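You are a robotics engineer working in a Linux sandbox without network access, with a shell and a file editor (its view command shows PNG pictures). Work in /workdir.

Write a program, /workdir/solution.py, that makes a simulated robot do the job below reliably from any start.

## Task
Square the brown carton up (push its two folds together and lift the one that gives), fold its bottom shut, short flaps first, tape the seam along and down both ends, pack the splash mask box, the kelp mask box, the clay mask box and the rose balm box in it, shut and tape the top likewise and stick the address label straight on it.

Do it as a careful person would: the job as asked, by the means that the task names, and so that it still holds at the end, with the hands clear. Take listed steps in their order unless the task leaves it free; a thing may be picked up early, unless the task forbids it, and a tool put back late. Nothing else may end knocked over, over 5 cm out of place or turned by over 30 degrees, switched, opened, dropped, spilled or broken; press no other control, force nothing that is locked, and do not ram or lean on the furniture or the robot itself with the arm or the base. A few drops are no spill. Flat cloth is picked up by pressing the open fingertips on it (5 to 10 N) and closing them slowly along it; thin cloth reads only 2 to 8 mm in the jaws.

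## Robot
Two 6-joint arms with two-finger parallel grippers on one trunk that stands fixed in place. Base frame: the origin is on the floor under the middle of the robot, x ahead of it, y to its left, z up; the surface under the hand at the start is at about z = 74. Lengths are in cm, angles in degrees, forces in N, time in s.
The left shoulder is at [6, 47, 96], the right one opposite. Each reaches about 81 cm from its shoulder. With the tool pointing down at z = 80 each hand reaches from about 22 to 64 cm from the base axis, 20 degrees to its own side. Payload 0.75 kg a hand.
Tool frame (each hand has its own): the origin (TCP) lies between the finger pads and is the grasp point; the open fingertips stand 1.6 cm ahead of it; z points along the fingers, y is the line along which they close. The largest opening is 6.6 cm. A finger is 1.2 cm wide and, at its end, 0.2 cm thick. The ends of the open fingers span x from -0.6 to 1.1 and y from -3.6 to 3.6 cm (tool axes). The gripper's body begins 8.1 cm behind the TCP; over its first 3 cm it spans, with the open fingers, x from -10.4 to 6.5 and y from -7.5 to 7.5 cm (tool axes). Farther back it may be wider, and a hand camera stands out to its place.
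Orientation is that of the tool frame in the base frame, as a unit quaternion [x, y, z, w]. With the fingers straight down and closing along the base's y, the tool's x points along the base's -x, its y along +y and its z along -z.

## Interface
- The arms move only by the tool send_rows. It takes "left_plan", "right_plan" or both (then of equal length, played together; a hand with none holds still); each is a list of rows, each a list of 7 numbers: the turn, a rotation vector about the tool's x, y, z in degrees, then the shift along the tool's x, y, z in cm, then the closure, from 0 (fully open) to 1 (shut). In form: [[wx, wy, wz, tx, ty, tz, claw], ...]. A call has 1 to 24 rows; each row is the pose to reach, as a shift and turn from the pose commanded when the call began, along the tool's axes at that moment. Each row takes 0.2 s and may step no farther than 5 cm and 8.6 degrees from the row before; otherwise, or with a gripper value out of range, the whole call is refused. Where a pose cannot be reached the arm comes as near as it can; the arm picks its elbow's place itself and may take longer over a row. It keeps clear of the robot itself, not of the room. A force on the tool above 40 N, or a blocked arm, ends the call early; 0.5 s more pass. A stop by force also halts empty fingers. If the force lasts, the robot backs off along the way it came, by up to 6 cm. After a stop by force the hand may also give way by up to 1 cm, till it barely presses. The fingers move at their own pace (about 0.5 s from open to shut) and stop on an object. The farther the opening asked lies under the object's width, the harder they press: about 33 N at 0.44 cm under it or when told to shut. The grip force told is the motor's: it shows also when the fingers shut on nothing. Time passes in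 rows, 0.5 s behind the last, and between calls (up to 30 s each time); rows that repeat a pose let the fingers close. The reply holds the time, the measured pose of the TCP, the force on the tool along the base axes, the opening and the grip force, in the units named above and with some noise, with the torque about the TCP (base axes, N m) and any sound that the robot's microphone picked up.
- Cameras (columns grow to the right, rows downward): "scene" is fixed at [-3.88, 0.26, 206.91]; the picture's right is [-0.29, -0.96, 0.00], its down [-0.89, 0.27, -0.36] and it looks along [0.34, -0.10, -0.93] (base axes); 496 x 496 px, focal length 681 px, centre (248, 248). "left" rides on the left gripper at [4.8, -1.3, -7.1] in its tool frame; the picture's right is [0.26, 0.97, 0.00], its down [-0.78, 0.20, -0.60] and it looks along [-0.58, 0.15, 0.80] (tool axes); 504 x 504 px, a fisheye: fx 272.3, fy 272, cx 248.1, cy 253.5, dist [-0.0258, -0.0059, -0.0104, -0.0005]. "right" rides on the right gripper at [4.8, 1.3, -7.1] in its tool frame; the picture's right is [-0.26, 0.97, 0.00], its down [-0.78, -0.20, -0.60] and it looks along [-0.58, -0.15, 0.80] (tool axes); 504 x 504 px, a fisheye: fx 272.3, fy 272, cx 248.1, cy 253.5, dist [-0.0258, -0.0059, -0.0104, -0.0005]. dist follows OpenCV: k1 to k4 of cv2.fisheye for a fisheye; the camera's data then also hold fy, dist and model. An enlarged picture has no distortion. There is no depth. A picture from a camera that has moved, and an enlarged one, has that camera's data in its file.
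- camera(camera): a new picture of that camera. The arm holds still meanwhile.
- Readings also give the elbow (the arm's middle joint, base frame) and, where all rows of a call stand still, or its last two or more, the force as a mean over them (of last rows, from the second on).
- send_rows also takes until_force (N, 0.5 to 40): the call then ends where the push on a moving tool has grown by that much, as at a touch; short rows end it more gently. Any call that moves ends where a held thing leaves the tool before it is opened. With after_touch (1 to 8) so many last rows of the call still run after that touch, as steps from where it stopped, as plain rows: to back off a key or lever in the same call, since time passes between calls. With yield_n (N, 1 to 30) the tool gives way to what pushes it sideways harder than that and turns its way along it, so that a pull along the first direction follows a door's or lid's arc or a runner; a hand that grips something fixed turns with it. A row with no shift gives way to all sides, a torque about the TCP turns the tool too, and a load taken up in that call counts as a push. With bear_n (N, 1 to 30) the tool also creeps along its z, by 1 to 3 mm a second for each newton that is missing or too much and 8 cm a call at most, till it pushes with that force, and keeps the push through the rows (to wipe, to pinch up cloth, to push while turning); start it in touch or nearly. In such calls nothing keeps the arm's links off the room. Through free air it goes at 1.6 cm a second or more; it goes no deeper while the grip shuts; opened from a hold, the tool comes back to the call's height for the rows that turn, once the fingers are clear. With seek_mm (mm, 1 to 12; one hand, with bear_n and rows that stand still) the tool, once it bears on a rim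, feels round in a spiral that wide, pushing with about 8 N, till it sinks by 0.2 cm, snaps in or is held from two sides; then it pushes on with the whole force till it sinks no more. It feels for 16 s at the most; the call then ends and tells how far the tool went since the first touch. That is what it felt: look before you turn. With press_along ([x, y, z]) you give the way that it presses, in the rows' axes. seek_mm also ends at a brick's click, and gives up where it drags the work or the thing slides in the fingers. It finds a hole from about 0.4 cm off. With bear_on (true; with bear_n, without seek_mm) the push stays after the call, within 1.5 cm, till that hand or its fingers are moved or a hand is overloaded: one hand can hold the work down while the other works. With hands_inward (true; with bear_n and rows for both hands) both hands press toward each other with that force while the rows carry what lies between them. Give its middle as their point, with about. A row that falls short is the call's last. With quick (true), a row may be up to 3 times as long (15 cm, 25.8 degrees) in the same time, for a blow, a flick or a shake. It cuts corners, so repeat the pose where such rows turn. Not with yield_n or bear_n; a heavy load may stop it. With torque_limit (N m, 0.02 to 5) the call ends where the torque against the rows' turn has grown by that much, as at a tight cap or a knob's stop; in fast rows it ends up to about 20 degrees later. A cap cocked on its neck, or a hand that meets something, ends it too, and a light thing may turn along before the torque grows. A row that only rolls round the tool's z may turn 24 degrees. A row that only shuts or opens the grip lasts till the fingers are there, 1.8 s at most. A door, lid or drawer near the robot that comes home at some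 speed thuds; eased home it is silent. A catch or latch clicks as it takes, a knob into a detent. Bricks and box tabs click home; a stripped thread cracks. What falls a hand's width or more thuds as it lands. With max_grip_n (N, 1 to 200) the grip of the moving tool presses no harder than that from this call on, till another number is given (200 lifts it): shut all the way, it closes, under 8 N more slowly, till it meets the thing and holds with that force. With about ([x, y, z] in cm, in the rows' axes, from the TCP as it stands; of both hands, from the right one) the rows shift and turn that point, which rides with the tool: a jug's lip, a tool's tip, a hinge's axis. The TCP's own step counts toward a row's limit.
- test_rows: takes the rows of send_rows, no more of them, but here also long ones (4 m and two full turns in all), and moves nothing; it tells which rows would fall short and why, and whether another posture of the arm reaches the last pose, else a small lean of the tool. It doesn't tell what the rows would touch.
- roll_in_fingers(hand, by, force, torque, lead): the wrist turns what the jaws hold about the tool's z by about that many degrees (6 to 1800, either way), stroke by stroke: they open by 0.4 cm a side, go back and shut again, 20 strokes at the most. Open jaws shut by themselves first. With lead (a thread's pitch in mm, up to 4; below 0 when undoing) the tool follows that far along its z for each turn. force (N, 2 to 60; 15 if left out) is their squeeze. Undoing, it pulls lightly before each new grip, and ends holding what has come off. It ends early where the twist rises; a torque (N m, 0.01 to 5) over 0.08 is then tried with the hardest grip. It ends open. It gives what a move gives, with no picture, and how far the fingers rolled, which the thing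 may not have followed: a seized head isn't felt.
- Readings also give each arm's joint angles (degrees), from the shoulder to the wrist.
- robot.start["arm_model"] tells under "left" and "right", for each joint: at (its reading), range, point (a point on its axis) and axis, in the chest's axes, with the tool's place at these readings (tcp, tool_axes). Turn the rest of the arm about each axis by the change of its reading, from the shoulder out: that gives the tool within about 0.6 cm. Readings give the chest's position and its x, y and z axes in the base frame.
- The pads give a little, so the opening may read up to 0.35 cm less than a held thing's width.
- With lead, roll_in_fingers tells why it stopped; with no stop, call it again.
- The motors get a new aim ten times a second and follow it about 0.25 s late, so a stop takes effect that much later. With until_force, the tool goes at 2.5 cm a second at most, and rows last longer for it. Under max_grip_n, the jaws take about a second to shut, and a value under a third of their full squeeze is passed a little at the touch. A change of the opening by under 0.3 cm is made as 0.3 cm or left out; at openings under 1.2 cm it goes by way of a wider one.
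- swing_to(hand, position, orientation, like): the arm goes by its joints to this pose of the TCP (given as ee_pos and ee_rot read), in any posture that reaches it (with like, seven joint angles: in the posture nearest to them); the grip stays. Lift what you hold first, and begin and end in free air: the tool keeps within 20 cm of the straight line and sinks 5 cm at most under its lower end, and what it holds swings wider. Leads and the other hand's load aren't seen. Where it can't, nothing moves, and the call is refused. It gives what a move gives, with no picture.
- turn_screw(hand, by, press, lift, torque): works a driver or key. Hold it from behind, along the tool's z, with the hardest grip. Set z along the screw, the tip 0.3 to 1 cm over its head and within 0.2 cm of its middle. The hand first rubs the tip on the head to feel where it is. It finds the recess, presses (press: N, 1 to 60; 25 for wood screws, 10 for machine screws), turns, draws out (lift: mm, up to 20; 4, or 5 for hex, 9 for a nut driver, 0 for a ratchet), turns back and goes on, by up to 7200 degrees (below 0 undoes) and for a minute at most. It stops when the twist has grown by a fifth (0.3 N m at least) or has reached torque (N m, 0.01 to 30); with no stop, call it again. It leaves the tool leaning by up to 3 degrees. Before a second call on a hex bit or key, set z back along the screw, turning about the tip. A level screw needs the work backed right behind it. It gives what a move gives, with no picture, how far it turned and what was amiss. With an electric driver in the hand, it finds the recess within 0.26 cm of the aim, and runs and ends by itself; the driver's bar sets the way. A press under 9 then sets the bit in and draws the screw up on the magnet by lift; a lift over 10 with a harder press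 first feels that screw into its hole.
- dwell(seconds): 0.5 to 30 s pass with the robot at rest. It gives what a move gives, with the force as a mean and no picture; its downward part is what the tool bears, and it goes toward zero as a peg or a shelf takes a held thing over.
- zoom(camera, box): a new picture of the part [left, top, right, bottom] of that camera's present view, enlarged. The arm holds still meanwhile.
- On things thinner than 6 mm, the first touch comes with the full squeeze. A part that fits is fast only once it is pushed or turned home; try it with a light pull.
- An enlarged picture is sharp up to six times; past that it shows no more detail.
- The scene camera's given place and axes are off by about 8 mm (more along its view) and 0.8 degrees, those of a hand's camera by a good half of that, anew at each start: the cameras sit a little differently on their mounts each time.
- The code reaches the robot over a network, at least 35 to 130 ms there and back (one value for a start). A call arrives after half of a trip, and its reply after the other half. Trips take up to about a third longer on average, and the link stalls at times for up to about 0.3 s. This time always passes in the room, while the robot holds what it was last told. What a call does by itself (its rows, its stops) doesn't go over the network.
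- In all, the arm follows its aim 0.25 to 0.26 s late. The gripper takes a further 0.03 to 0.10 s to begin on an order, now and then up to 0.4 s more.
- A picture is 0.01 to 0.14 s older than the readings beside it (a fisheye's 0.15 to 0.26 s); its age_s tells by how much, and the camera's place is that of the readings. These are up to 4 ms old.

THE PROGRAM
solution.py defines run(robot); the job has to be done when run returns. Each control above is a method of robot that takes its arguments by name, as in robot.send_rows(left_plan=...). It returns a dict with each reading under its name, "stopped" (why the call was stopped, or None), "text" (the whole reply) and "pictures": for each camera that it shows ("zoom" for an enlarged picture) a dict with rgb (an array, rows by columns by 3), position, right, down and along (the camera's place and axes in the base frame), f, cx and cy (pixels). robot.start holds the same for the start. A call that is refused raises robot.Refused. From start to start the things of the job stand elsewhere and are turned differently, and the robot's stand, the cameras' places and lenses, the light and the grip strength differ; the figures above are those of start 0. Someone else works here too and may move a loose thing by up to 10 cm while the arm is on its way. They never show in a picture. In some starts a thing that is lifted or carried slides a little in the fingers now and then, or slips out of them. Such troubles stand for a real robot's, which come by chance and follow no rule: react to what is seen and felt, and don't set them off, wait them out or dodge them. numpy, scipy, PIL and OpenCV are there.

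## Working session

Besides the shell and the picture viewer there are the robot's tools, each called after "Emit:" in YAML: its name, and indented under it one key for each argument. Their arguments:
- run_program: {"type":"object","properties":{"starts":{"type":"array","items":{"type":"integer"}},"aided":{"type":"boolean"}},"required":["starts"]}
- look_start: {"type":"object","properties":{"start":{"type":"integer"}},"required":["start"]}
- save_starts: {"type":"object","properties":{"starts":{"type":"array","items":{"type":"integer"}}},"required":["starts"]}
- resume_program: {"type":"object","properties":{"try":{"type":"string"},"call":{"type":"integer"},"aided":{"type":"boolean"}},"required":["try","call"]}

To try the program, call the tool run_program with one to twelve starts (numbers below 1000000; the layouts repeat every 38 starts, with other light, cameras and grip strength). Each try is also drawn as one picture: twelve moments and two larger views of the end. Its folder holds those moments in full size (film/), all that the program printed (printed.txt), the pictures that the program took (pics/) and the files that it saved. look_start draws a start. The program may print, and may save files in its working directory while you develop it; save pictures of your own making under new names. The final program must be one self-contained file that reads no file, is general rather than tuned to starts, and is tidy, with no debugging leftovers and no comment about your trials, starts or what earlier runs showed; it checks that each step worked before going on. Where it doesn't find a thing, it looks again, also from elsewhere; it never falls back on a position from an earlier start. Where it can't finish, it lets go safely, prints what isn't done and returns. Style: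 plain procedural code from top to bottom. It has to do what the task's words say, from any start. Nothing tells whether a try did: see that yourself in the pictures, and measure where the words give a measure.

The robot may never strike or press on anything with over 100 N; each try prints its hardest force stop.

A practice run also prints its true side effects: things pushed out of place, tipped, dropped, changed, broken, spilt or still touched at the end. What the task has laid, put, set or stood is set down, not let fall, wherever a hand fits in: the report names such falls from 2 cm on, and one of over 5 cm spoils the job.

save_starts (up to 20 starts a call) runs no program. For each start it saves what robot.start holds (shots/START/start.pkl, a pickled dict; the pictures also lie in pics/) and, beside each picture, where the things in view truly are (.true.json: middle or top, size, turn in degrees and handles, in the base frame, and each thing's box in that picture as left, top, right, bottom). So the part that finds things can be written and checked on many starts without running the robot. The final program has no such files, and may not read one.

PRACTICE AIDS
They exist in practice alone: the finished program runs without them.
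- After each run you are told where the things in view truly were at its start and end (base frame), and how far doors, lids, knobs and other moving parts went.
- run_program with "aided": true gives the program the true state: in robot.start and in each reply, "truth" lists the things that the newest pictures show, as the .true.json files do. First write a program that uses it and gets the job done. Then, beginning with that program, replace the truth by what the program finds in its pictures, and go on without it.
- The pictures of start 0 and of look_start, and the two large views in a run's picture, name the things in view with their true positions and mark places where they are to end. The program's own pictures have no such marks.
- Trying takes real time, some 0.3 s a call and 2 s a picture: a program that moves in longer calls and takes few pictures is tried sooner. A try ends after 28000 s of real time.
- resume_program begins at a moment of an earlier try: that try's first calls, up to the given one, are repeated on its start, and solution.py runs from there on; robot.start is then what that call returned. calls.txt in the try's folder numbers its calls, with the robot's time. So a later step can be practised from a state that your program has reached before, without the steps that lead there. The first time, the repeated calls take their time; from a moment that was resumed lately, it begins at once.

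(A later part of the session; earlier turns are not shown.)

```bash
cd /workdir; for s in 135 143 145 146 114 140; do echo "#### $s"; grep -E -B2 -A1 "! .*snap|TROUBLE" runs/130_start$s/log.txt | grep -v "^--" | grep -v "^ t[0-9]" | sed -E 's/(rip)+/rip+/g' | cut -c1-130; done
```

```text
#### 135
12.0 4.3 -5 r1 [12.3 -0.4  4.6] L-3 ax [-1. -0.] mine [11.6 -0.   4.4] F [ 2. -3. -7.] w 2.21 rip+
10.0 8.8 -5 r0 [10.3 -0.1  8.7] L-4 ax [-2.  0.] mine [10.1  0.2  8.4] F [ 4.  4. -2.] w 2.18 rip+
  ! 874.8 {'heard': 'snap, rip+'}
9.0 6.8 -5 r1 [ 9.3 -0.5  6.9] L-3 ax [-1.  0.] mine [ 9.3 -0.2  6.6] F [3. 3. 3.] w 2.18 nap, rip+
-12.4 4.1 80 r1 [-11.9  -0.3   3.1] L83 ax [-2.  1.] mine [-11.5   0.2   3.8] F [-7.  3. -5.] w 2.19 iprip+
-11.5 1.4 80 r1 [-11.4  -0.3   0.7] L83 ax [-1.  1.] mine [-11.1   0.2   1.4] F [-4. -2. -3.] w 2.19 iprip+
  ! 921.9 {'heard': 'snap'}
-19.4 12.0 24 r0 [-20.1  -0.1  10.6] L24 ax [0. 1.] mine [-18.9  -0.1  10.8] F [ 3. -4. -7.] w 2.22 prip+snap
heard 4 4 rip+snap, rip+snap
TROUBLE the tape broke on its way 933.0
12.1 4.3 -5 r1 [12.6 -0.5  5.3] L-2 ax [ 2. -1.] mine [11.5  0.1  5.1] F [-0. -4. -7.] w 2.22 rip+
10.0 8.8 -5 r0 [10.2 -0.6  9.2] L-3 ax [ 1. -0.] mine [ 9.9 -0.2  8.9] F [ 4.  4. -1.] w 2.18 rip+
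  ! 1073.8 {'heard': 'snap, rip+'}
9.0 6.8 -5 r1 [ 8.9 -0.6  7. ] L-4 ax [1. 0.] mine [ 8.8 -0.2  6.6] F [3. 4. 2.] w 2.18 nap, rip+
-12.4 4.1 80 r1 [-12.6   0.1   4.1] L84 ax [-1.  0.] mine [-12.2   0.5   4.6] F [-7.  3. -6.] w 2.18 iprip+
-12.2 1.4 80 r2 [-12.6  -0.5   1.2] L82 ax [-2. -1.] mine [-12.    0.2   2.2] F [-6.  0. -3.] w 2.21 iprip+
  ! 1120.9 {'heard': 'snap'}
-19.4 12.0 24 r0 [-20.7  -0.3  11.3] L23 ax [1. 0.] mine [-19.3  -0.4  11.6] F [ 1. -3. -6.] w 2.24 prip+snap
heard 4 4 rip+snap, rip+, rip+snap
TROUBLE the tape broke on its way 1131.8
  ! 1163.1 {'stopped': 'stopped in row 2 (right hand): the held thing left the tool; the commanded pose is now the measured one'}
TROUBLE the gun slipped out of the fingers 1163.1
find gun None 0.42 next ['0.29'] cpu 156
find gun None 0.42 next ['0.35'] cpu 215
TROUBLE the gun is not to be seen 1321.3
find gun None 0.42 next ['0.29'] cpu 296
find gun None 0.42 next ['0.32'] cpu 354
TROUBLE the gun is not to be seen 1502.9
#### 143
-12.4 4.1 80 r1 [-12.3   0.1   3.8] L84 ax [ 0. -0.] mine [-12.    0.3   4.2] F [-10.   4.  -5.] w 2.18 iprip+
-12.0 1.4 80 r2 [-12.2  -0.4   1.1] L83 ax [-0. -0.] mine [-11.8   0.    1.6] F [-8.  0. -1.] w 2.18 iprip+
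  ! 875.5 {'heard': 'snap'}
-19.4 12.0 24 r0 [-20.1  -0.3  11.1] L24 ax [-0.  0.] mine [-19.   -0.1  11. ] F [ 3. -2. -7.] w 2.22 prip+snap
-13.5 4.1 74 r0 [-12.9  -0.3   3.1] L79 ax [-0. -0.] mine [-12.6   0.1   3.2] F [ 3. -2. -3.] w 2.18 iprip+
-12.4 4.1 74 r1 [-12.2  -0.3   3.2] L78 ax [0. 1.] mine [-11.9   0.3   3.6] F [-8.  2. -5.] w 2.18 iprip+
  ! 1727.0 {'heard': 'snap, rip+'}
-11.9 1.4 68 r2 [-12.2  -0.7   0. ] L70 ax [0. 1.] mine [-11.5  -0.2   0.8] F [-10.   2.  -5.] w 2.21 nap, rip+
  ! 1732.7 {'heard': 'snap, rip+, snap'}
-19.4 12.0 24 r1 [-19.7  -1.   10.5] L24 ax [-0.  2.] mine [-18.5  -0.4  10.4] F [ 1. -0. -4.] w 2.23 ip, snap
heard 4 4 rip+snap, rip+snap, rip+, snap
TROUBLE the tape broke on its way 1743.8
-12.4 4.1 74 r1 [-12.2  -0.3   3.2] L77 ax [-0. -0.] mine [-11.7   0.3   3.9] F [-8.  2. -5.] w 2.18 iprip+
-11.7 1.4 68 r1 [-12.2  -0.8   0.2] L69 ax [-0.  1.] mine [-11.3  -0.1   1. ] F [-9.  2. -4.] w 2.2 iprip+
  ! 1928.1 {'heard': 'snap, rip+, snap, rip+, snap, rip+, snap, rip+'}
  ! 1930.2 {'heard': 'snap, rip+, snap'}
-19.4 12.0 24 r5 [-20.3  -1.   10.5] L22 ax [1. 2.] mine [-18.5  -0.4  10.5] F [ 1. -0. -4.] w 2.23 ip, snap
#### 145
-12.4 4.1 80 r1 [-12.6  -0.7   3.4] L83 ax [-2.  0.] mine [-11.7   0.3   3.9] F [-7.  2. -6.] w 2.18 iprip+
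-11.7 1.4 80 r1 [-12.5  -0.8   0.7] L81 ax [-1.  0.] mine [-11.4   0.2   1.5] F [-7. -0. -2.] w 2.18 iprip+
  ! 906.3 {'heard': 'snap'}
-19.4 12.0 24 r0 [-21.   -1.2  11.1] L22 ax [-0.  1.] mine [-19.2  -0.3  10.8] F [ 3. -3. -6.] w 2.2 prip+snap
12.0 4.3 -5 r1 [12.5 -0.9  4.3] L-2 ax [ 2. -0.] mine [11.8 -0.1  4.1] F [ 5. -1. -6.] w 2.18 rip+
10.0 8.8 -5 r0 [10.6 -0.8  8.8] L-1 ax [0. 0.] mine [10.  -0.1  8.7] F [ 2.  4. -3.] w 2.18 rip+
  ! 1752.8 {'heard': 'snap, rip+'}
9.0 6.8 -5 r1 [ 9.5 -0.6  6.9] L-1 ax [-3.  0.] mine [ 9.  -0.1  6.7] F [2. 3. 2.] w 2.18 nap, rip+
-12.4 4.1 74 r1 [-12.6  -0.6   4.2] L80 ax [-0.  1.] mine [-12.1   0.4   4.3] F [-9.  3. -4.] w 2.18 iprip+
-12.1 1.4 68 r1 [-12.6  -1.2   1.1] L72 ax [-1.  2.] mine [-12.   -0.2   1.4] F [-11.   3.  -6.] w 2.21 iprip+
  ! 1797.8 {'heard': 'snap'}
-19.4 12.0 24 r0 [-19.9  -1.2  11. ] L25 ax [0. 2.] mine [-18.7  -0.2  10.8] F [-0.  1. -4.] w 2.24 prip+snap
heard 4 4 rip+snap, rip+snap
TROUBLE the tape broke on its way 1809.3
-12.4 4.1 74 r1 [-12.5  -0.6   4.3] L80 ax [0. 1.] mine [-12.1   0.4   4.4] F [-10.   2.  -4.] w 2.18 iprip+
-12.1 1.4 68 r2 [-12.3  -1.2   1.1] L72 ax [-0.  1.] mine [-11.8  -0.2   1.3] F [-10.   2.  -4.] w 2.2 iprip+
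  ! 2000.3 {'heard': 'snap'}
-19.4 12.0 24 r0 [-19.7  -1.   11.2] L26 ax [1. 1.] mine [-18.6  -0.3  11.1] F [-0.  0. -6.] w 2.21 prip+snap
#### 146
-12.4 4.1 80 r1 [-12.3  -0.2   3.4] L82 ax [-1. -1.] mine [-12.1   0.3   4.5] F [-10.   3.  -5.] w 2.21 iprip+
-12.1 1.4 80 r1 [-12.4  -1.2   0.4] L80 ax [-5. -3.] mine [-11.8   0.    2.2] F [-6.  1. -2.] w 2.27 iprip+
  ! 730.2 {'heard': 'snap'}
-19.4 12.0 24 r0 [-21.2   0.1  11. ] L20 ax [-1.  0.] mine [-18.9  -0.1  11.6] F [ 3. -3. -7.] w 2.33 prip+snap
-13.5 4.1 74 r0 [-13.2  -0.1   3.8] L77 ax [-2. -0.] mine [-13.    0.4   4.2] F [ 3. -3. -4.] w 2.18 , rip+
-12.4 4.1 74 r1 [-12.3  -0.2   2.9] L75 ax [-2. -0.] mine [-11.8   0.3   4.2] F [-8.  2. -6.] w 2.24 iprip+
  ! 1623.6 {'heard': 'snap, rip+'}
-11.8 1.4 68 r2 [-12.3  -0.6  -0.6] L65 ax [-2.  1.] mine [-10.9  -0.2   1.5] F [-7.  2. -5.] w 2.35 nap, rip+
  ! 1628.7 {'heard': 'snap'}
-19.4 12.0 24 r0 [-21.6  -0.6  10.8] L19 ax [-1.  2.] mine [-19.3  -0.3  11.1] F [-0. -0. -5.] w 2.34  rip+snap
heard 3 4 rip+, rip+snap, rip+snap
TROUBLE the tape broke on its way 1639.4
-13.5 4.1 74 r0 [-12.9  -0.3   3.3] L77 ax [-3. -0.] mine [-12.6   0.2   3.8] F [ 3. -4. -3.] w 2.18 , rip+
-12.4 4.1 74 r1 [-12.2  -0.4   2.7] L75 ax [-2.  1.] mine [-11.7   0.1   3.9] F [-9.  3. -5.] w 2.24 iprip+
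  ! 1805.8 {'heard': 'snap, rip+'}
-11.7 1.4 68 r2 [-12.2  -0.2  -0.8] L65 ax [-1.  1.] mine [-10.9  -0.1   1.2] F [-8.  3. -6.] w 2.31 nap, rip+
  ! 1810.6 {'heard': 'snap'}
-19.4 12.0 24 r0 [-21.   -0.6  10.5] L20 ax [-0.  2.] mine [-18.8  -0.4  10.8] F [-0.  1. -5.] w 2.31  rip+snap
heard 4 4 rip+, rip+snap, rip+snap
TROUBLE the tape broke on its way 1820.9
-12.4 4.1 74 r1 [-12.4  -1.8   1. ] L71 ax [-9. -3.] mine [-10.9   0.2   3.8] F [-5.  2. -6.] w 2.3 iprip+
-11.2 1.4 68 r0 [-12.6  -3.9  -2.1] L61 ax [-18.  -4.] mine [-9.7  0.   1.3] F [-7.  3. -6.] w 2.42 iprip+
  ! 1990.1 {'heard': 'snap'}
-19.4 12.0 24 r0 [-21.7  -2.3   9.9] L19 ax [-5.  6.] mine [-18.7  -0.4  10.4] F [-0.  1. -6.] w 2.31 prip+snap
#### 114
12.4 0.7 -5 r0 [12.3  0.1  0.4] L-4 ax [1. 0.] mine [11.6  0.2  0.6] F [ 7.  3. -3.] w 2.22 
11.6 4.3 -5 r1 [12.2 -0.   4.2] L-2 ax [0. 0.] mine [10.8 -0.1  4.5] F [ 2. -4. -6.] w 2.27 rip+
  ! 787.4 {'heard': 'snap, rip+'}
10.0 8.8 -5 r1 [9.9 0.1 8.3] L-5 ax [-1.  1.] mine [ 9.8 -0.   8.5] F [ 4.  5. -2.] w 2.18 nap, rip+
-12.4 4.1 80 r1 [-13.   -0.3   2.5] L81 ax [-1. -0.] mine [-12.3   0.4   4.2] F [-5.  1. -5.] w 2.22 iprip+
-12.3 1.4 80 r1 [-12.8  -0.8  -0.1] L80 ax [-2. -0.] mine [-12.   -0.    1.6] F [-7. -0. -3.] w 2.24 iprip+
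  ! 836.4 {'heard': 'snap'}
-19.4 12.0 24 r0 [-20.9  -0.1  10.8] L22 ax [2. 1.] mine [-19.   -0.1  11.2] F [ 2. -3. -6.] w 2.29 prip+snap
heard 4 4 rip+snap, rip+snap
TROUBLE the tape broke on its way 847.1
-12.4 4.1 80 r1 [-12.8   0.1   3.4] L83 ax [1. 0.] mine [-12.5   0.3   4.5] F [-7.  0. -4.] w 2.22 iprip+
-12.4 1.4 80 r1 [-12.8  -0.8   0.6] L81 ax [-1.  0.] mine [-12.2  -0.    1.9] F [-6.  1. -2.] w 2.24 iprip+
  ! 1087.4 {'heard': 'snap'}
-19.4 12.0 24 r0 [-20.7   0.1  11.1] L22 ax [1. 0.] mine [-19.1  -0.2  11.6] F [ 2. -3. -5.] w 2.29 prip+snap
-13.5 4.1 74 r0 [-13.2  -0.    3.7] L78 ax [-1. -0.] mine [-13.1   0.4   4.2] F [ 2. -2. -3.] w 2.18 , rip+
-12.4 4.1 74 r1 [-12.6  -0.1   3.4] L77 ax [-0.  0.] mine [-12.    0.3   4.4] F [-9.  3. -5.] w 2.22 iprip+
  ! 1907.1 {'heard': 'snap, rip+'}
-12.0 1.4 68 r2 [-12.6  -0.6  -0.5] L66 ax [-1.  1.] mine [-11.2  -0.    1.6] F [-7.  3. -6.] w 2.31 nap, rip+
  ! 1912.4 {'heard': 'snap'}
-19.4 12.0 24 r0 [-20.8  -0.3  10.7] L21 ax [1. 1.] mine [-18.7  -0.4  11.2] F [ 1.  0. -5.] w 2.31  rip+snap
heard 3 4 rip+, rip+snap, rip+snap
TROUBLE the tape broke on its way 1923.1
9.0 6.8 -5 r1 [ 9.1 -0.2  6.5] L-4 ax [-1.  1.] mine [ 9.  -0.3  6.6] F [2. 3. 1.] w 2.2 iprip+
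9.0 6.8 -5 r0 [ 8.7 -0.3  6.6] L-5 ax [1. 1.] mine [ 8.8 -0.2  6.7] F [ 3.  3. -0.] w 2.2 iprip+
  ! 2068.1 {'heard': 'snap, rip+'}
-2.0 6.8 -5 r2 [-2.7 -0.4  6.6] L-5 ax [1. 1.] mine [-2.7 -0.2  6.6] F [ 1.  3. -1.] w 2.2 nap, rip+
-12.4 4.1 74 r1 [-12.6  -0.1   3.2] L76 ax [-0.  0.] mine [-11.8   0.2   4.5] F [-7.  2. -5.] w 2.2 iprip+
-11.8 1.4 68 r1 [-12.6  -0.4  -0.4] L65 ax [0. 1.] mine [-11.   -0.1   1.8] F [-8.  2. -5.] w 2.31 iprip+
  ! 2100.3 {'heard': 'snap, rip+'}
  ! 2103.9 {'heard': 'snap'}
-19.4 12.0 24 r1 [-21.   -0.4  11.1] L21 ax [1. 1.] mine [-19.   -0.3  11.5] F [ 0. -1. -6.] w 2.29  rip+snap
heard 2 3 rip+snap, rip+snap, rip+snap
TROUBLE the tape broke on its way 2114.7
-12.4 4.1 74 r0 [-12.8  -1.4   1.3] L70 ax [-6. -1.] mine [-11.1   0.1   4.2] F [-6.  2. -5.] w 2.24 iprip+
-11.2 1.4 68 r0 [-13.   -4.2  -1.7] L61 ax [-18.  -3.] mine [-9.9 -0.2  1.5] F [-6.  3. -5.] w 2.35 iprip+
  ! 2294.9 {'heard': 'snap'}
-19.4 12.0 24 r0 [-21.7  -2.5  10.5] L18 ax [-10.   7.] mine [-18.8  -0.1  10.8] F [-1.  1. -6.] w 2.22 prip+snap
#### 140
-12.4 4.1 80 r1 [-12.9  -0.2   4.4] L86 ax [-0. -1.] mine [-12.5   0.2   4.5] F [-11.   4.  -4.] w 2.18 iprip+
-12.4 1.4 80 r1 [-12.9  -0.3   1.8] L85 ax [-1. -1.] mine [-12.4   0.1   2. ] F [-6. -2. -2.] w 2.18 iprip+
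  ! 915.2 {'heard': 'snap'}
-19.4 12.0 24 r1 [-20.4  -0.3  11.4] L24 ax [-1. -0.] mine [-19.3  -0.2  11.6] F [ 2. -4. -6.] w 2.25 prip+snap
-12.4 4.1 74 r1 [-9.9 -0.1  6.4] L85 ax [-2. -0.] mine [-9.8  0.3  5.8] F [-2.  3. -1.] w 2.17 , rip+
-11.2 1.4 68 r1 [-7.9 -0.2  6.5] L86 ax [-1.  1.] mine [-8.6  0.   3.9] F [-3.  2.  2.] w 2.34 iprip+
TROUBLE the tape gun caught on something 1757.5
  ! 1781.8 {'heard': 'snap'}
confirm 1799.2 gun True [ 49.32 -51.17  32.7 ] d [ 0.54 -0.11 -0.98] 0.73
-12.4 4.1 74 r1 [-13.1  -0.6   3.1] L76 ax [-1.  0.] mine [-11.9   0.4   4. ] F [-8.  1. -6.] w 2.18 iprip+
-11.9 1.4 68 r1 [-13.1  -1.   -0.4] L67 ax [-1.  1.] mine [-11.3  -0.1   1.1] F [-10.   3.  -5.] w 2.26 iprip+
  ! 1948.1 {'heard': 'snap, rip+, snap, rip+'}
  ! 1950.2 {'heard': 'snap'}
-19.4 12.0 24 r2 [-21.   -0.4  10.6] L20 ax [-1.  0.] mine [-18.5  -0.2  10.5] F [-0. -0. -5.] w 2.29  rip+snap
```

```bash
cd /workdir; diff dev/src_ctx17a/i_tape.py src/i_tape.py
```

```text
63c63
<     status('right', S.reply['right_finger_force']) #dev
---
>     status('right', S.reply.get('right_finger_force')) #dev
203,205c203,205
< def roll_on_wall(frame, end, heights, lean):
<     """Presses the roller on the far (1) or near (-1) wall and rolls it through these heights, harder
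<     if no tape runs off. Returns where along the carton it went (the gun gives in the grip) and the push."""
---
> def roll_on_wall(frame, end, steps, push):
>     """Presses the roller on the far (1) or near (-1) wall and rolls it through these heights, each with a lean.
>     Returns where along the carton it went (the gun gives in the grip) and how often tape ran off."""
207,212c207,220
<     for push in -end * vec(4, 5.5, 7):
<         roll(frame, (x + 0.7 * end, heights[0], lean, 0, 0), *[(x, heights[0], lean, push, 0)] * 2)
<         pressed = x - end * np.clip(end * lag('right') @ frame[1][:, 0], 0, 1.2)
<         if roll(frame, *((pressed, z, lean, push, 0) for z in heights)):
<             return pressed, push
<         roll(frame, (x + end, heights[-1], lean, 0, 0))
---
>     roll(frame, (x + 0.7 * end, *steps[0], 0, 0), *[(x, *steps[0], -end * push, 0)] * 2)
>     x -= end * np.clip(end * lag('right') @ frame[1][:, 0], 0, 1.2)
>     return x, roll(frame, *((x, *step, -end * push, 0) for step in steps))
> 
> 
> def start_tape(frame):
>     """Rolls the tape's end onto the far wall, harder if no tape runs off. Returns the roller's place and push."""
>     roll(frame, (WALL_WAY + 4, 0.7, -5, 0, 0))
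>     settle('right')
>     for push in (4, 5.5, 7):
>         x, rips = roll_on_wall(frame, 1, [(z, -5) for z in (0.7, 2.2, 4.3)], push)
>         if rips:
>             return x, -push
>         roll(frame, (WALL_WAY + 1, 4.3, -5, 0, 0))
220,222c228
<     roll(way, (WALL_WAY + 4, 0.7, -5, 0, 0))
<     settle('right')
<     x, push = roll_on_wall(way, 1, (0.7, 2.2, 4), -5)
---
>     x, push = start_tape(frame)
235a242,243
>     # down the near wall the gun lies as flat as the robot's platform lets it, so that the push doesn't prise the jaws open
>     steps = [(z, np.interp(frame[0][2] + z - S.table, (7.1, 11.8), (68, 80))) for z in (4.1, 2.8, 1.4)]
237c245
<         roll(way, (x, 4.9, 68, -1, 0))
---
>         roll(way, (x, *steps[0], -1, 1))
240c248
<     x, push = roll_on_wall(way, -1, (4.9, 3.6, 2.4), 68)
---
>     x, _ = roll_on_wall(way, -1, steps, 4)
242c250
<     roll(way, (x, 1.4, 68, push, 0), *((x, 1.4, lean, 2.5, 0) for lean in (50, 36, 24)),
---
>     roll(way, *((x, 1.4, lean, 2.5, 0) for lean in (64, 50, 36, 24)),
```

```bash
cd /workdir; for r in runs/1[01]*_start* runs/123_*; do [ -f $r/log.txt ] && grep -h "^heard" $r/log.txt | sed -E 's/(rip)+/r/g; s/, //g; s/r+/r/g; s/^heard . . //' ; done | sort | uniq -c; echo; for r in runs/130_*; do grep -h "^heard" $r/log.txt | sed -E 's/(rip)+/r/g; s/, //g; s/r+/r/g; s/^heard . . //' ; done | sort | uniq -c; grep -h -A2 -E "^1[12]\.[0-9] 4\.[03] -5" runs/123_*/log.txt | grep -E "^1[012]" | sed -E 's/(rip)+/r+/g' | cut -c1-120 | head -40
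```

```text
      4 r | r |  | snap
      3 r | r | r | snap
      1 r | snapr |  | snaprsnap
     35 rsnap
      1 rsnapr
      8 rsnaprsnap
      5 rsnaprsnaprsnap
      1 rsnaprsnaprsnaprsnaprsnap
      1 snapr | snap |  | 

     18 rsnap
      8 rsnaprsnap
      3 rsnaprsnaprsnap
      1 rsnaprsnaprsnaprsnaprsnaprsnap
11.8 4.0 -5 r0 [12.9  0.1  3.5] L-1 ax [-0.  1.] mine [11.1 -0.2  3.6] F [ 2. -2. -6.] w 2.24 
11.2 4.0 -5 r2 [12.9 -0.3  3.4] L0 ax [1. 2.] mine [10.1 -0.2  3.6] F [ 2. -3. -6.] w 2.38 r+
10.0 8.8 -5 r1 [10.4 -0.1  8.3] L-5 ax [2. 1.] mine [10.1  0.1  8.2] F [ 3.  4. -2.] w 2.18 ipr+
11.9 4.0 -5 r2 [12.4  0.3  3.9] L-2 ax [-1. -0.] mine [11.6 -0.1  3.9] F [ 2. -2. -7.] w 2.19 r+
10.0 8.8 -5 r0 [10.7  0.2  8.5] L-1 ax [1. 0.] mine [9.9 0.  8.6] F [ 3.  5. -2.] w 2.19 r+
12.2 4.0 -5 r2 [12.5  0.2  4.4] L-3 ax [0. 0.] mine [11.9  0.   4.2] F [ 5. -0. -6.] w 2.19 ipr+
10.0 8.8 -5 r1 [10.2  0.1  9. ] L-3 ax [1. 0.] mine [ 9.9 -0.   8.8] F [ 3.  4. -3.] w 2.19 ipr+
11.9 4.0 -5 r2 [12.6 -0.7  4.2] L-1 ax [ 0. -0.] mine [11.5 -0.1  4.2] F [ 3. -2. -6.] w 2.18 ipr+
10.0 8.8 -5 r1 [10.8 -0.7  8.8] L-2 ax [-0. -0.] mine [10.  -0.3  8.8] F [ 3.  5. -2.] w 2.18 ipr+
12.1 4.0 -5 r2 [12.5 -0.5  4. ] L-4 ax [-1. -0.] mine [11.9 -0.1  3.9] F [ 4. -1. -5.] w 2.18 ipr+
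10.0 8.8 -5 r1 [10.3 -0.6  8.8] L-4 ax [-1.  0.] mine [10.  -0.2  8.6] F [ 2.  3. -2.] w 2.18 ipr+
12.1 4.0 -5 r1 [12.6 -0.5  4.1] L-3 ax [-1.  0.] mine [11.6  0.1  4.1] F [ 4.  1. -6.] w 2.21 r+
10.0 8.8 -5 r1 [10.8 -0.9  8.9] L-3 ax [-0.  1.] mine [10.  -0.3  8.8] F [ 3.  4. -4.] w 2.18 ipr+
12.0 4.0 -5 r2 [12.5 -1.3  4.9] L-2 ax [-1.  0.] mine [11.6 -0.2  4.4] F [ 1. -5. -7.] w 2.21 ipr+
10.0 8.8 -5 r1 [10.1 -1.3  9.3] L-3 ax [1. 0.] mine [9.7 0.  8.8] F [ 4.  5. -2.] w 2.18 ipr+
11.8 4.0 -5 r2 [12.6 -1.   4.4] L-2 ax [-4. -0.] mine [11.6 -0.2  3.9] F [ 4.  1. -7.] w 2.18 r+
10.0 8.8 -5 r1 [10.7 -1.1  9.3] L-2 ax [-3. -0.] mine [ 9.9 -0.1  8.8] F [ 3.  4. -3.] w 2.18 ipr+
11.5 4.0 -5 r2 [12.9 -1.   4.3] L-0 ax [1. 2.] mine [10.6 -0.   4.2] F [ 3. -2. -6.] w 2.3 r+
10.0 8.8 -5 r0 [10.3 -0.9  9. ] L-5 ax [-0.  2.] mine [ 9.6 -0.1  8.9] F [ 3.  5. -2.] w 2.18 r+
12.1 4.0 -5 r0 [13.1 -0.4  3.8] L-3 ax [-1.  0.] mine [11.6 -0.   3.7] F [ 4.  0. -6.] w 2.24 
11.3 4.0 -5 r2 [12.9 -0.8  3.4] L-1 ax [2. 1.] mine [10.6 -0.   3.6] F [ 5.  0. -6.] w 2.34 r+
10.0 8.8 -5 r1 [10.7 -0.6  8.3] L-5 ax [-1.  1.] mine [10.2 -0.2  8.2] F [ 3.  4. -3.] w 2.18 ipr+
12.0 4.0 -5 r0 [13.2 -0.6  3.4] L-2 ax [1. 0.] mine [11.2  0.   4.2] F [ 5.  0. -7.] w 2.27 r+
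11.2 4.0 -5 r1 [13.1 -0.7  3.7] L1 ax [-0.  1.] mine [10.1 -0.2  4.1] F [ 4.  0. -6.] w 2.34 r+
10.0 8.8 -5 r1 [10.7 -0.3  8.8] L-4 ax [-3.  0.] mine [10.  -0.1  8.8] F [ 2.  3. -4.] w 2.18 ipr+
12.0 4.0 -5 r2 [12.2 -0.4  3.4] L-3 ax [-0.  0.] mine [11.6 -0.1  3.6] F [ 3. -2. -6.] w 2.2 r+
10.0 8.8 -5 r2 [10.3 -0.4  8.3] L-3 ax [-0.  0.] mine [ 9.9 -0.1  8.5] F [ 3.  4. -2.] w 2.17 ipr+
12.1 4.0 -5 r1 [12.2 -0.5  3.2] L-3 ax [-0.  1.] mine [11.8 -0.1  3.4] F [ 4.  0. -7.] w 2.2 r+
10.0 8.8 -5 r2 [10.3 -0.2  8.2] L-3 ax [-1.  1.] mine [9.9 0.  8.3] F [ 3.  4. -4.] w 2.2 ipr+
12.3 4.0 -5 r2 [11.8 -0.4  4.9] L-4 ax [ 0. -0.] mine [12.1 -0.1  4.3] F [ 3. -3. -6.] w 2.18 ipr+
10.0 8.8 -5 r1 [ 9.7 -0.3  9.5] L-4 ax [-3.  0.] mine [10.2 -0.2  8.9] F [ 2.  4. -2.] w 2.18 ipr+
11.8 4.0 -5 r0 [11.9 -0.6  4.1] L-1 ax [-0.  0.] mine [11.6 -0.2  4. ] F [ 4.  1. -6.] w 2.18 r+
11.8 4.0 -5 r2 [11.9 -0.6  4.3] L-0 ax [ 3. -0.] mine [11.3 -0.   4.1] F [ 6.  1. -6.] w 2.21 ipr+
10.0 8.8 -5 r1 [ 9.9 -0.7  9. ] L-2 ax [ 0. -0.] mine [10.1 -0.2  8.7] F [ 2.  3. -4.] w 2.18 ipr+
12.4 4.0 -5 r2 [12.3 -0.6  4.8] L-3 ax [ 0. -1.] mine [12.1 -0.   4.2] F [ 3. -2. -6.] w 2.2 ipr+
10.0 8.8 -5 r1 [ 9.9 -0.6  9.3] L-3 ax [-2. -0.] mine [ 9.9 -0.1  8.8] F [ 2.  4. -2.] w 2.17 ipr+
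12.1 4.0 -5 r2 [12.5  0.1  4.7] L-2 ax [-1. -0.] mine [11.6  0.1  4.4] F [ 4. -3. -6.] w 2.23 ipr+
10.0 8.8 -5 r1 [ 9.9 -0.3  8.9] L-4 ax [1. 1.] mine [ 9.7 -0.2  8.6] F [ 2.  4. -2.] w 2.2 ipr+
12.0 4.0 -5 r1 [12.3 -0.4  4.3] L-4 ax [0. 0.] mine [11.8 -0.2  4. ] F [ 4.  0. -6.] w 2.2 r+
10.0 8.8 -5 r0 [10.4 -0.3  9.1] L-4 ax [1. 0.] mine [10.2 -0.3  8.7] F [ 3.  2. -3.] w 2.17 r+
```

```bash
cd /workdir; for s in 135 114 145; do grep -h -A5 -E "^16.4 0.7" runs/130_start$s/log.txt | grep -E "^(1[0126]|9|  !)" | sed -E 's/(rip)+/r+/g' | cut -c1-120; echo; done; ls runs/130_start135/; ls runs/130_start135/pics | wc -l
```

```text
16.4 0.7 -5 r0 [16.5 -0.7 -0.1] L-5 ax [-2.  1.] mine [16.4 -0.4 -0.6] F [ 4.  5. -4.] w 2.18 
12.4 0.7 -5 r0 [12.6 -0.   0.7] L-4 ax [-3.  0.] mine [12.   0.2  0.4] F [ 6.  3. -4.] w 2.18 
12.0 4.3 -5 r1 [12.3 -0.4  4.6] L-3 ax [-1. -0.] mine [11.6 -0.   4.4] F [ 2. -3. -7.] w 2.21 r+
10.0 8.8 -5 r0 [10.3 -0.1  8.7] L-4 ax [-2.  0.] mine [10.1  0.2  8.4] F [ 4.  4. -2.] w 2.18 r+
  ! 874.8 {'heard': 'snap, r+'}
9.0 6.8 -5 r1 [ 9.3 -0.5  6.9] L-3 ax [-1.  0.] mine [ 9.3 -0.2  6.6] F [3. 3. 3.] w 2.18 nap, r+
16.4 0.7 -5 r0 [16.5 -0.4 -0.4] L-5 ax [-4.  2.] mine [16.4 -0.3 -0.9] F [ 5.  5. -4.] w 2.18 
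12.4 0.7 -5 r0 [12.6 -0.2  1.5] L-3 ax [-2. -0.] mine [12.1  0.1  1.2] F [ 7.  2. -3.] w 2.18 
12.1 4.3 -5 r1 [12.6 -0.5  5.3] L-2 ax [ 2. -1.] mine [11.5  0.1  5.1] F [-0. -4. -7.] w 2.22 r+
10.0 8.8 -5 r0 [10.2 -0.6  9.2] L-3 ax [ 1. -0.] mine [ 9.9 -0.2  8.9] F [ 4.  4. -1.] w 2.18 r+
  ! 1073.8 {'heard': 'snap, r+'}
9.0 6.8 -5 r1 [ 8.9 -0.6  7. ] L-4 ax [1. 0.] mine [ 8.8 -0.2  6.6] F [3. 4. 2.] w 2.18 nap, r+

16.4 0.7 -5 r0 [15.8 -0.6 -0.9] L-6 ax [1. 2.] mine [16.  -0.5 -0.9] F [ 4.  2. -5.] w 2.2 
12.4 0.7 -5 r0 [12.3  0.1  0.4] L-4 ax [1. 0.] mine [11.6  0.2  0.6] F [ 7.  3. -3.] w 2.22 
11.6 4.3 -5 r1 [12.2 -0.   4.2] L-2 ax [0. 0.] mine [10.8 -0.1  4.5] F [ 2. -4. -6.] w 2.27 r+
  ! 787.4 {'heard': 'snap, r+'}
10.0 8.8 -5 r1 [9.9 0.1 8.3] L-5 ax [-1.  1.] mine [ 9.8 -0.   8.5] F [ 4.  5. -2.] w 2.18 nap, r+
9.0 6.8 -5 r0 [ 8.5 -0.1  6.7] L-5 ax [-2.  1.] mine [ 8.7 -0.3  6.7] F [3. 3. 2.] w 2.18 nap, r+
16.4 0.7 -5 r0 [16.8 -0.  -0.9] L-5 ax [-4.  2.] mine [16.6 -0.4 -0.8] F [ 3.  4. -2.] w 2.2 
12.4 0.7 -5 r0 [12.4  0.2  0.2] L-3 ax [1. 0.] mine [11.5  0.1  0.6] F [ 6.  4. -4.] w 2.2 
11.5 4.3 -5 r2 [12.4  0.2  4. ] L-0 ax [1. 0.] mine [10.7  0.1  4.5] F [ 1. -4. -6.] w 2.27 r+
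10.0 8.8 -5 r1 [10.1 -0.   8.2] L-4 ax [-0.  1.] mine [ 9.8 -0.2  8.5] F [ 2.  5. -2.] w 2.2 ipr+
9.0 6.8 -5 r0 [8.7 0.1 6.7] L-4 ax [0. 0.] mine [ 8.6 -0.   6.8] F [3. 3. 2.] w 2.2 ipr+
9.0 6.8 -5 r1 [ 8.6 -0.   6.7] L-4 ax [1. 0.] mine [ 8.5 -0.1  6.8] F [2. 2. 2.] w 2.2 ipr+
16.4 0.7 -5 r0 [16.2 -0.4 -0.6] L-5 ax [-2.  2.] mine [16.  -0.5 -0.5] F [ 3.  5. -4.] w 2.2 
12.4 0.7 -5 r0 [12.6  0.1  0.6] L-3 ax [-1. -0.] mine [11.9 -0.   0.9] F [ 4.  1. -5.] w 2.2 
11.9 4.3 -5 r0 [12.5 -0.   4.2] L-2 ax [-0. -0.] mine [11.3 -0.1  4.5] F [ 4.  1. -6.] w 2.24 
12.4 0.7 -5 r1 [12.4 -0.1  0.3] L-2 ax [2. 0.] mine [11.2  0.1  0.7] F [ 6.  1. -5.] w 2.27 r+
16.4 0.7 -5 r0 [16.1 -0.2 -0.4] L-6 ax [-0.  2.] mine [16.2 -0.3 -0.5] F [ 4.  4. -4.] w 2.2 
12.4 0.7 -5 r0 [12.7  0.1  0.7] L-3 ax [-1.  0.] mine [12.   0.   0.8] F [ 5.  3. -5.] w 2.2 
12.0 4.3 -5 r1 [12.6  0.   4.3] L-2 ax [0. 0.] mine [11.5  0.   4.5] F [ 4.  0. -6.] w 2.22 r+
10.0 8.8 -5 r1 [10.2  0.1  8.8] L-4 ax [-2.  1.] mine [10.  -0.1  9. ] F [ 3.  3. -4.] w 2.2 r+
9.0 6.8 -5 r1 [ 9.1 -0.2  6.5] L-4 ax [-1.  1.] mine [ 9.  -0.3  6.6] F [2. 3. 1.] w 2.2 ipr+
9.0 6.8 -5 r0 [ 8.7 -0.3  6.6] L-5 ax [1. 1.] mine [ 8.8 -0.2  6.7] F [ 3.  3. -0.] w 2.2 ipr+
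16.4 0.7 -5 r0 [15.7 -0.9 -0.7] L-8 ax [-0.  2.] mine [16.1 -0.7 -0.9] F [ 3.  4. -5.] w 2.18 
12.4 0.7 -5 r1 [12.6 -0.   0.6] L-4 ax [-2.  1.] mine [11.5  0.1  0.8] F [ 5.  3. -4.] w 2.22 r+
11.5 4.3 -5 r2 [12.7 -0.3  4.1] L-2 ax [1. 1.] mine [10.9 -0.   4.4] F [ 6.  0. -7.] w 2.29 ipr+
10.0 8.8 -5 r0 [ 9.7 -0.4  8.6] L-6 ax [-0.  2.] mine [ 9.8 -0.2  8.5] F [ 4.  3. -4.] w 2.18 ipr+
9.0 6.8 -5 r1 [ 8.3 -1.   6.7] L-7 ax [1. 3.] mine [ 8.7 -0.4  6.5] F [3. 3. 1.] w 2.18 ipr+
9.0 6.8 -5 r0 [ 8.  -1.   6.7] L-8 ax [1. 3.] mine [ 8.6 -0.2  6.4] F [2. 3. 2.] w 2.18 ipr+

16.4 0.7 -5 r0 [15.4 -0.7  0.7] L-7 ax [-2.  1.] mine [16.  -0.3 -0.2] F [ 4.  5. -4.] w 2.18 
12.4 0.7 -5 r1 [12.5 -0.4  1.3] L-5 ax [-2. -1.] mine [12.5  0.1  0.6] F [ 8.  3. -3.] w 2.18 r+
12.4 4.3 -5 r2 [12.3 -0.7  5.2] L-4 ax [-1. -1.] mine [12.2 -0.1  4.6] F [ 2. -3. -7.] w 2.2 ipr+
10.0 8.8 -5 r0 [ 9.9 -0.7  9.2] L-5 ax [-1. -0.] mine [10.1 -0.1  8.6] F [ 2.  4. -1.] w 2.18 ipr+
9.0 6.8 -5 r1 [ 8.9 -1.1  6.9] L-5 ax [1. 0.] mine [ 9.1 -0.5  6.3] F [3. 3. 2.] w 2.18 ipr+
9.0 6.8 -5 r1 [ 8.6 -0.8  6.9] L-5 ax [-1.  0.] mine [ 8.9 -0.2  6.2] F [3. 3. 3.] w 2.18 ipr+
16.4 0.7 -5 r0 [16.5 -1.  -0.2] L-3 ax [-1.  1.] mine [16.2 -0.4 -0.3] F [ 2.  4. -4.] w 2.18 
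12.4 0.7 -5 r0 [12.6 -0.5  0.6] L-2 ax [-1. -0.] mine [12.   0.1  0.4] F [ 5.  3. -4.] w 2.18 
12.0 4.3 -5 r1 [12.5 -0.9  4.3] L-2 ax [ 2. -0.] mine [11.8 -0.1  4.1] F [ 5. -1. -6.] w 2.18 r+
10.0 8.8 -5 r0 [10.6 -0.8  8.8] L-1 ax [0. 0.] mine [10.  -0.1  8.7] F [ 2.  4. -3.] w 2.18 r+
  ! 1752.8 {'heard': 'snap, r+'}
9.0 6.8 -5 r1 [ 9.5 -0.6  6.9] L-1 ax [-3.  0.] mine [ 9.  -0.1  6.7] F [2. 3. 2.] w 2.18 nap, r+
16.4 0.7 -5 r0 [16.5 -0.9  0.2] L-3 ax [-2.  1.] mine [16.2 -0.4 -0.1] F [ 2.  3. -4.] w 2.18 
12.4 0.7 -5 r1 [12.5 -0.6  0.9] L-2 ax [-1. -0.] mine [12.2  0.1  0.7] F [ 6.  3. -5.] w 2.18 r+
12.2 4.3 -5 r1 [12.6 -0.6  4.4] L-1 ax [-1. -0.] mine [11.7 -0.1  4.3] F [ 5.  0. -6.] w 2.18 r+
10.0 8.8 -5 r0 [10.9 -0.7  8.9] L-0 ax [-0. -0.] mine [10.1 -0.1  8.7] F [ 3.  3. -3.] w 2.18 r+
9.0 6.8 -5 r1 [ 9.7 -0.9  6.8] L-0 ax [0. 0.] mine [ 9.2 -0.3  6.7] F [3. 3. 2.] w 2.18 ipr+
9.0 6.8 -5 r0 [ 9.7 -0.8  6.8] L-0 ax [0. 0.] mine [ 9.1 -0.3  6.7] F [1. 1. 1.] w 2.18 ipr+

calls.txt
film
film.png
log.txt
pics
printed.txt
s0.pkl
s1.pkl
s2.pkl
s3.pkl
solution.py
494
```

```bash
cd /workdir; cat dev/pics.py; python3 dev/pics.py 130_start141 1736 1812 6 330 lr
```

```text
# pics.py RUN t0 t1 [cols] [size] [cams]: montage of the pictures taken between two times
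import sys,glob,cv2,numpy as np,re,json,os
r='/workdir/runs/'+sys.argv[1];t0,t1=map(float,sys.argv[2:4]);cols=int(sys.argv[4]) if len(sys.argv)>4 else 3;size=int(sys.argv[5]) if len(sys.argv)>5 else 400;cams=sys.argv[6] if len(sys.argv)>6 else 'zlr'
calls=[l.split() for l in open(r+'/calls.txt')];fs=[]
files=sorted(glob.glob(r+'/pics/*.png'),key=lambda f:int(os.path.basename(f).split('_')[0]))
files=files[3:];T=[float(c[1]) for c in calls if c[3] in('camera','zoom')][-len(files):]
for f,t in zip(files,T):
    n,c=os.path.basename(f)[:-4].split('_')[:2]
    if t0<=t<=t1 and c[0] in cams: fs.append(f)
print([os.path.basename(f) for f in fs]);ims=[cv2.resize(cv2.imread(f),(size,size),interpolation=cv2.INTER_AREA) for f in fs][:24]
ims+=[np.zeros_like(ims[0])]*(-len(ims)%cols);cv2.imwrite('/workdir/view/a.png',np.vstack([np.hstack(ims[i:i+cols]) for i in range(0,len(ims),cols)]))
['1213_right.png', '1214_left.png', '1219_right.png', '1220_left.png', '1225_right.png', '1226_left.png', '1235_right.png', '1236_left.png', '1261_right.png', '1270_left.png', '1271_right.png']
```

View /workdir/view/a.png

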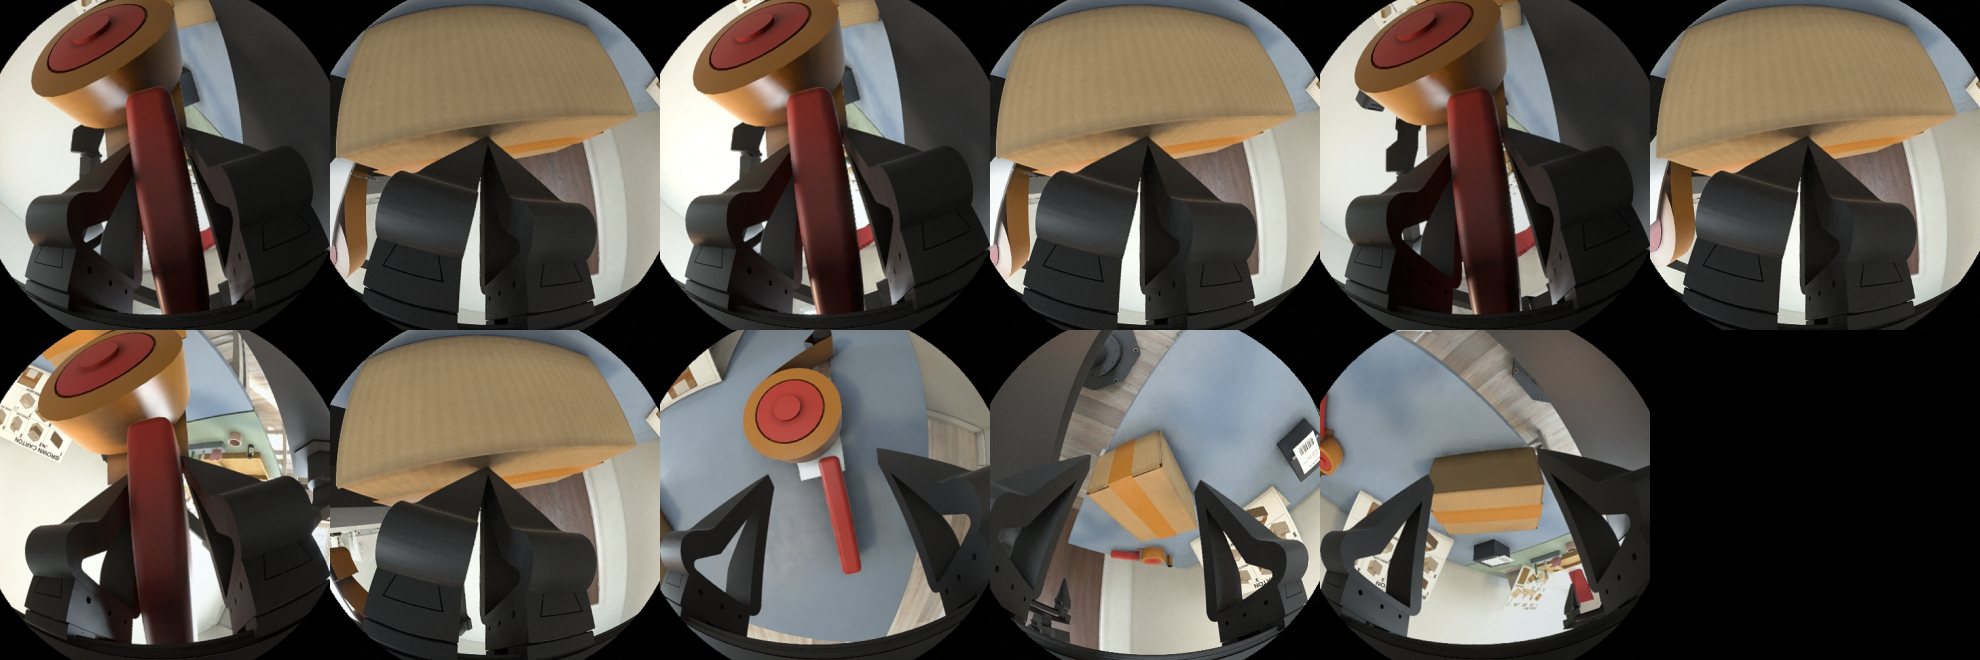

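```bash
cd /workdir; cat > /tmp/crop.py <<'E'
import sys,cv2,numpy as np,subprocess
# crop.py run:file:x0,y0,size ...
ims=[]
for a in sys.argv[1:]:
    r,f,b=a.split(':');x,y,s=map(int,b.split(','))
    ims.append(cv2.resize(cv2.imread(f'/workdir/runs/{r}/pics/{f}.png')[y:y+s,x:x+s],(480,480),interpolation=cv2.INTER_CUBIC))
ims+=[np.zeros_like(ims[0])]*(-len(ims)%4)
cv2.imwrite('/workdir/view/a.png',np.vstack([np.hstack(ims[i:i+4]) for i in range(0,len(ims),4)]))
E
for s in 135 145 146 143 114; do grep -A6 "TROUBLE the tape broke" runs/130_start$s/log.txt | grep "^see" | cut -c1-14 | while read a t rest; do echo -n "$s $t "; python3 dev/pics.py 130_start$s $(python3 -c "print($t-3,$t+0.1)") 6 330 lr; done; done
```

```text
135 990.5 []
145 1862.9 []
146 1685.1 []
146 1867.7 ['1405_left.png']
143 1797.5 []
114 900.6 []
114 1976.0 []
114 2168.3 []Traceback (most recent call last):
  File "/workdir/dev/pics.py", line 11, in <module>
    ims+=[np.zeros_like(ims[0])]*(-len(ims)%cols);cv2.imwrite('/workdir/view/a.png',np.vstack([np.hstack(ims[i:i+cols]) for i in range(0,len(ims),cols)]))
                        ~~~^^^
IndexError: list index out of range
Traceback (most recent call last):
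  File "/workdir/dev/pics.py", line 11, in <module>
    ims+=[np.zeros_like(ims[0])]*(-len(ims)%cols);cv2.imwrite('/workdir/view/a.png',np.vstack([np.hstack(ims[i:i+cols]) for i in range(0,len(ims),cols)]))
                        ~~~^^^
IndexError: list index out of range
Traceback (most recent call last):
  File "/workdir/dev/pics.py", line 11, in <module>
    ims+=[np.zeros_like(ims[0])]*(-len(ims)%cols);cv2.imwrite('/workdir/view/a.png',np.vstack([np.hstack(ims[i:i+cols]) for i in range(0,len(ims),cols)]))
                        ~~~^^^
IndexError: list index out of range
Traceback (most recent call last):
  File "/workdir/dev/pics.py", line 11, in <module>
    ims+=[np.zeros_like(ims[0])]*(-len(ims)%cols);cv2.imwrite('/workdir/view/a.png',np.vstack([np.hstack(ims[i:i+cols]) for i in range(0,len(ims),cols)]))
                        ~~~^^^
IndexError: list index out of range
Traceback (most recent call last):
  File "/workdir/dev/pics.py", line 11, in <module>
    ims+=[np.zeros_like(ims[0])]*(-len(ims)%cols);cv2.imwrite('/workdir/view/a.png',np.vstack([np.hstack(ims[i:i+cols]) for i in range(0,len(ims),cols)]))
                        ~~~^^^
IndexError: list index out of range
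Traceback (most recent call last):
  File "/workdir/dev/pics.py", line 11, in <module>
    ims+=[np.zeros_like(ims[0])]*(-len(ims)%cols);cv2.imwrite('/workdir/view/a.png',np.vstack([np.hstack(ims[i:i+cols]) for i in range(0,len(ims),cols)]))
                        ~~~^^^
IndexError: list index out of range
Traceback (most recent call last):
  File "/workdir/dev/pics.py", line 11, in <module>
    ims+=[np.zeros_like(ims[0])]*(-len(ims)%cols);cv2.imwrite('/workdir/view/a.png',np.vstack([np.hstack(ims[i:i+cols]) for i in range(0,len(ims),cols)]))
                        ~~~^^^
IndexError: list index out of range
```

```bash
cd /workdir; for s in 135 145 146 143 114; do grep -A6 "TROUBLE the tape broke" runs/130_start$s/log.txt | grep "^see" | cut -c1-14 | while read a t rest; do echo -n "$s $t "; python3 dev/pics.py 130_start$s $(python3 -c "print($t-12,$t+0.1)") 6 330 lrz 2>/dev/null; done; done
```

```text
135 990.5 ['715_zoom.png']
145 1862.9 ['1238_zoom.png']
146 1685.1 []
146 1867.7 ['1404_zoom.png', '1405_left.png']
143 1797.5 ['1201_zoom.png']
114 900.6 ['661_zoom.png']
114 1976.0 ['1391_zoom.png']
114 2168.3 ['1549_zoom.png']
```

```bash
cd /workdir; sed -n 1,3p runs/130_start135/calls.txt | cut -c1-150; ls runs/130_start135/pics | sort -n | grep -E "^7[01][0-9]_.*png" | tr '\n' ' '; for p in 145:1238 146:1404 143:1201 114:661 114:1391 114:1549; do s=${p%:*}; n=${p#*:}; ls runs/130_start$s/pics | sort -n | grep png | grep -A2 "^${n}_" | tr '\n' ' '; echo; done
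```

```text
1 4.2 s send_rows
2 4.3 s camera
3 4.5 s zoom
705_zoom.png 706_right.png 715_zoom.png 716_left.png 717_right.png 718_scene.png 1238_zoom.png 1239_left.png 1240_right.png 
1404_zoom.png 1405_left.png 1406_right.png 
1201_zoom.png 1202_left.png 1203_right.png 
661_zoom.png 662_left.png 663_right.png 
1391_zoom.png 1392_left.png 1393_right.png 
1549_zoom.png 1550_left.png 1551_right.png 
```

```bash
cd /workdir; python3 /tmp/crop.py 130_start141:1270_left:130,130,200 130_start143:1202_left:130,130,200 130_start146:1405_left:130,130,200 130_start114:1392_left:130,130,200  130_start135:715_zoom:0,0,496 130_start145:1238_zoom:0,0,496 130_start114:661_zoom:0,0,496 130_start135:717_right:130,130,240
```

```text
(no output)
```

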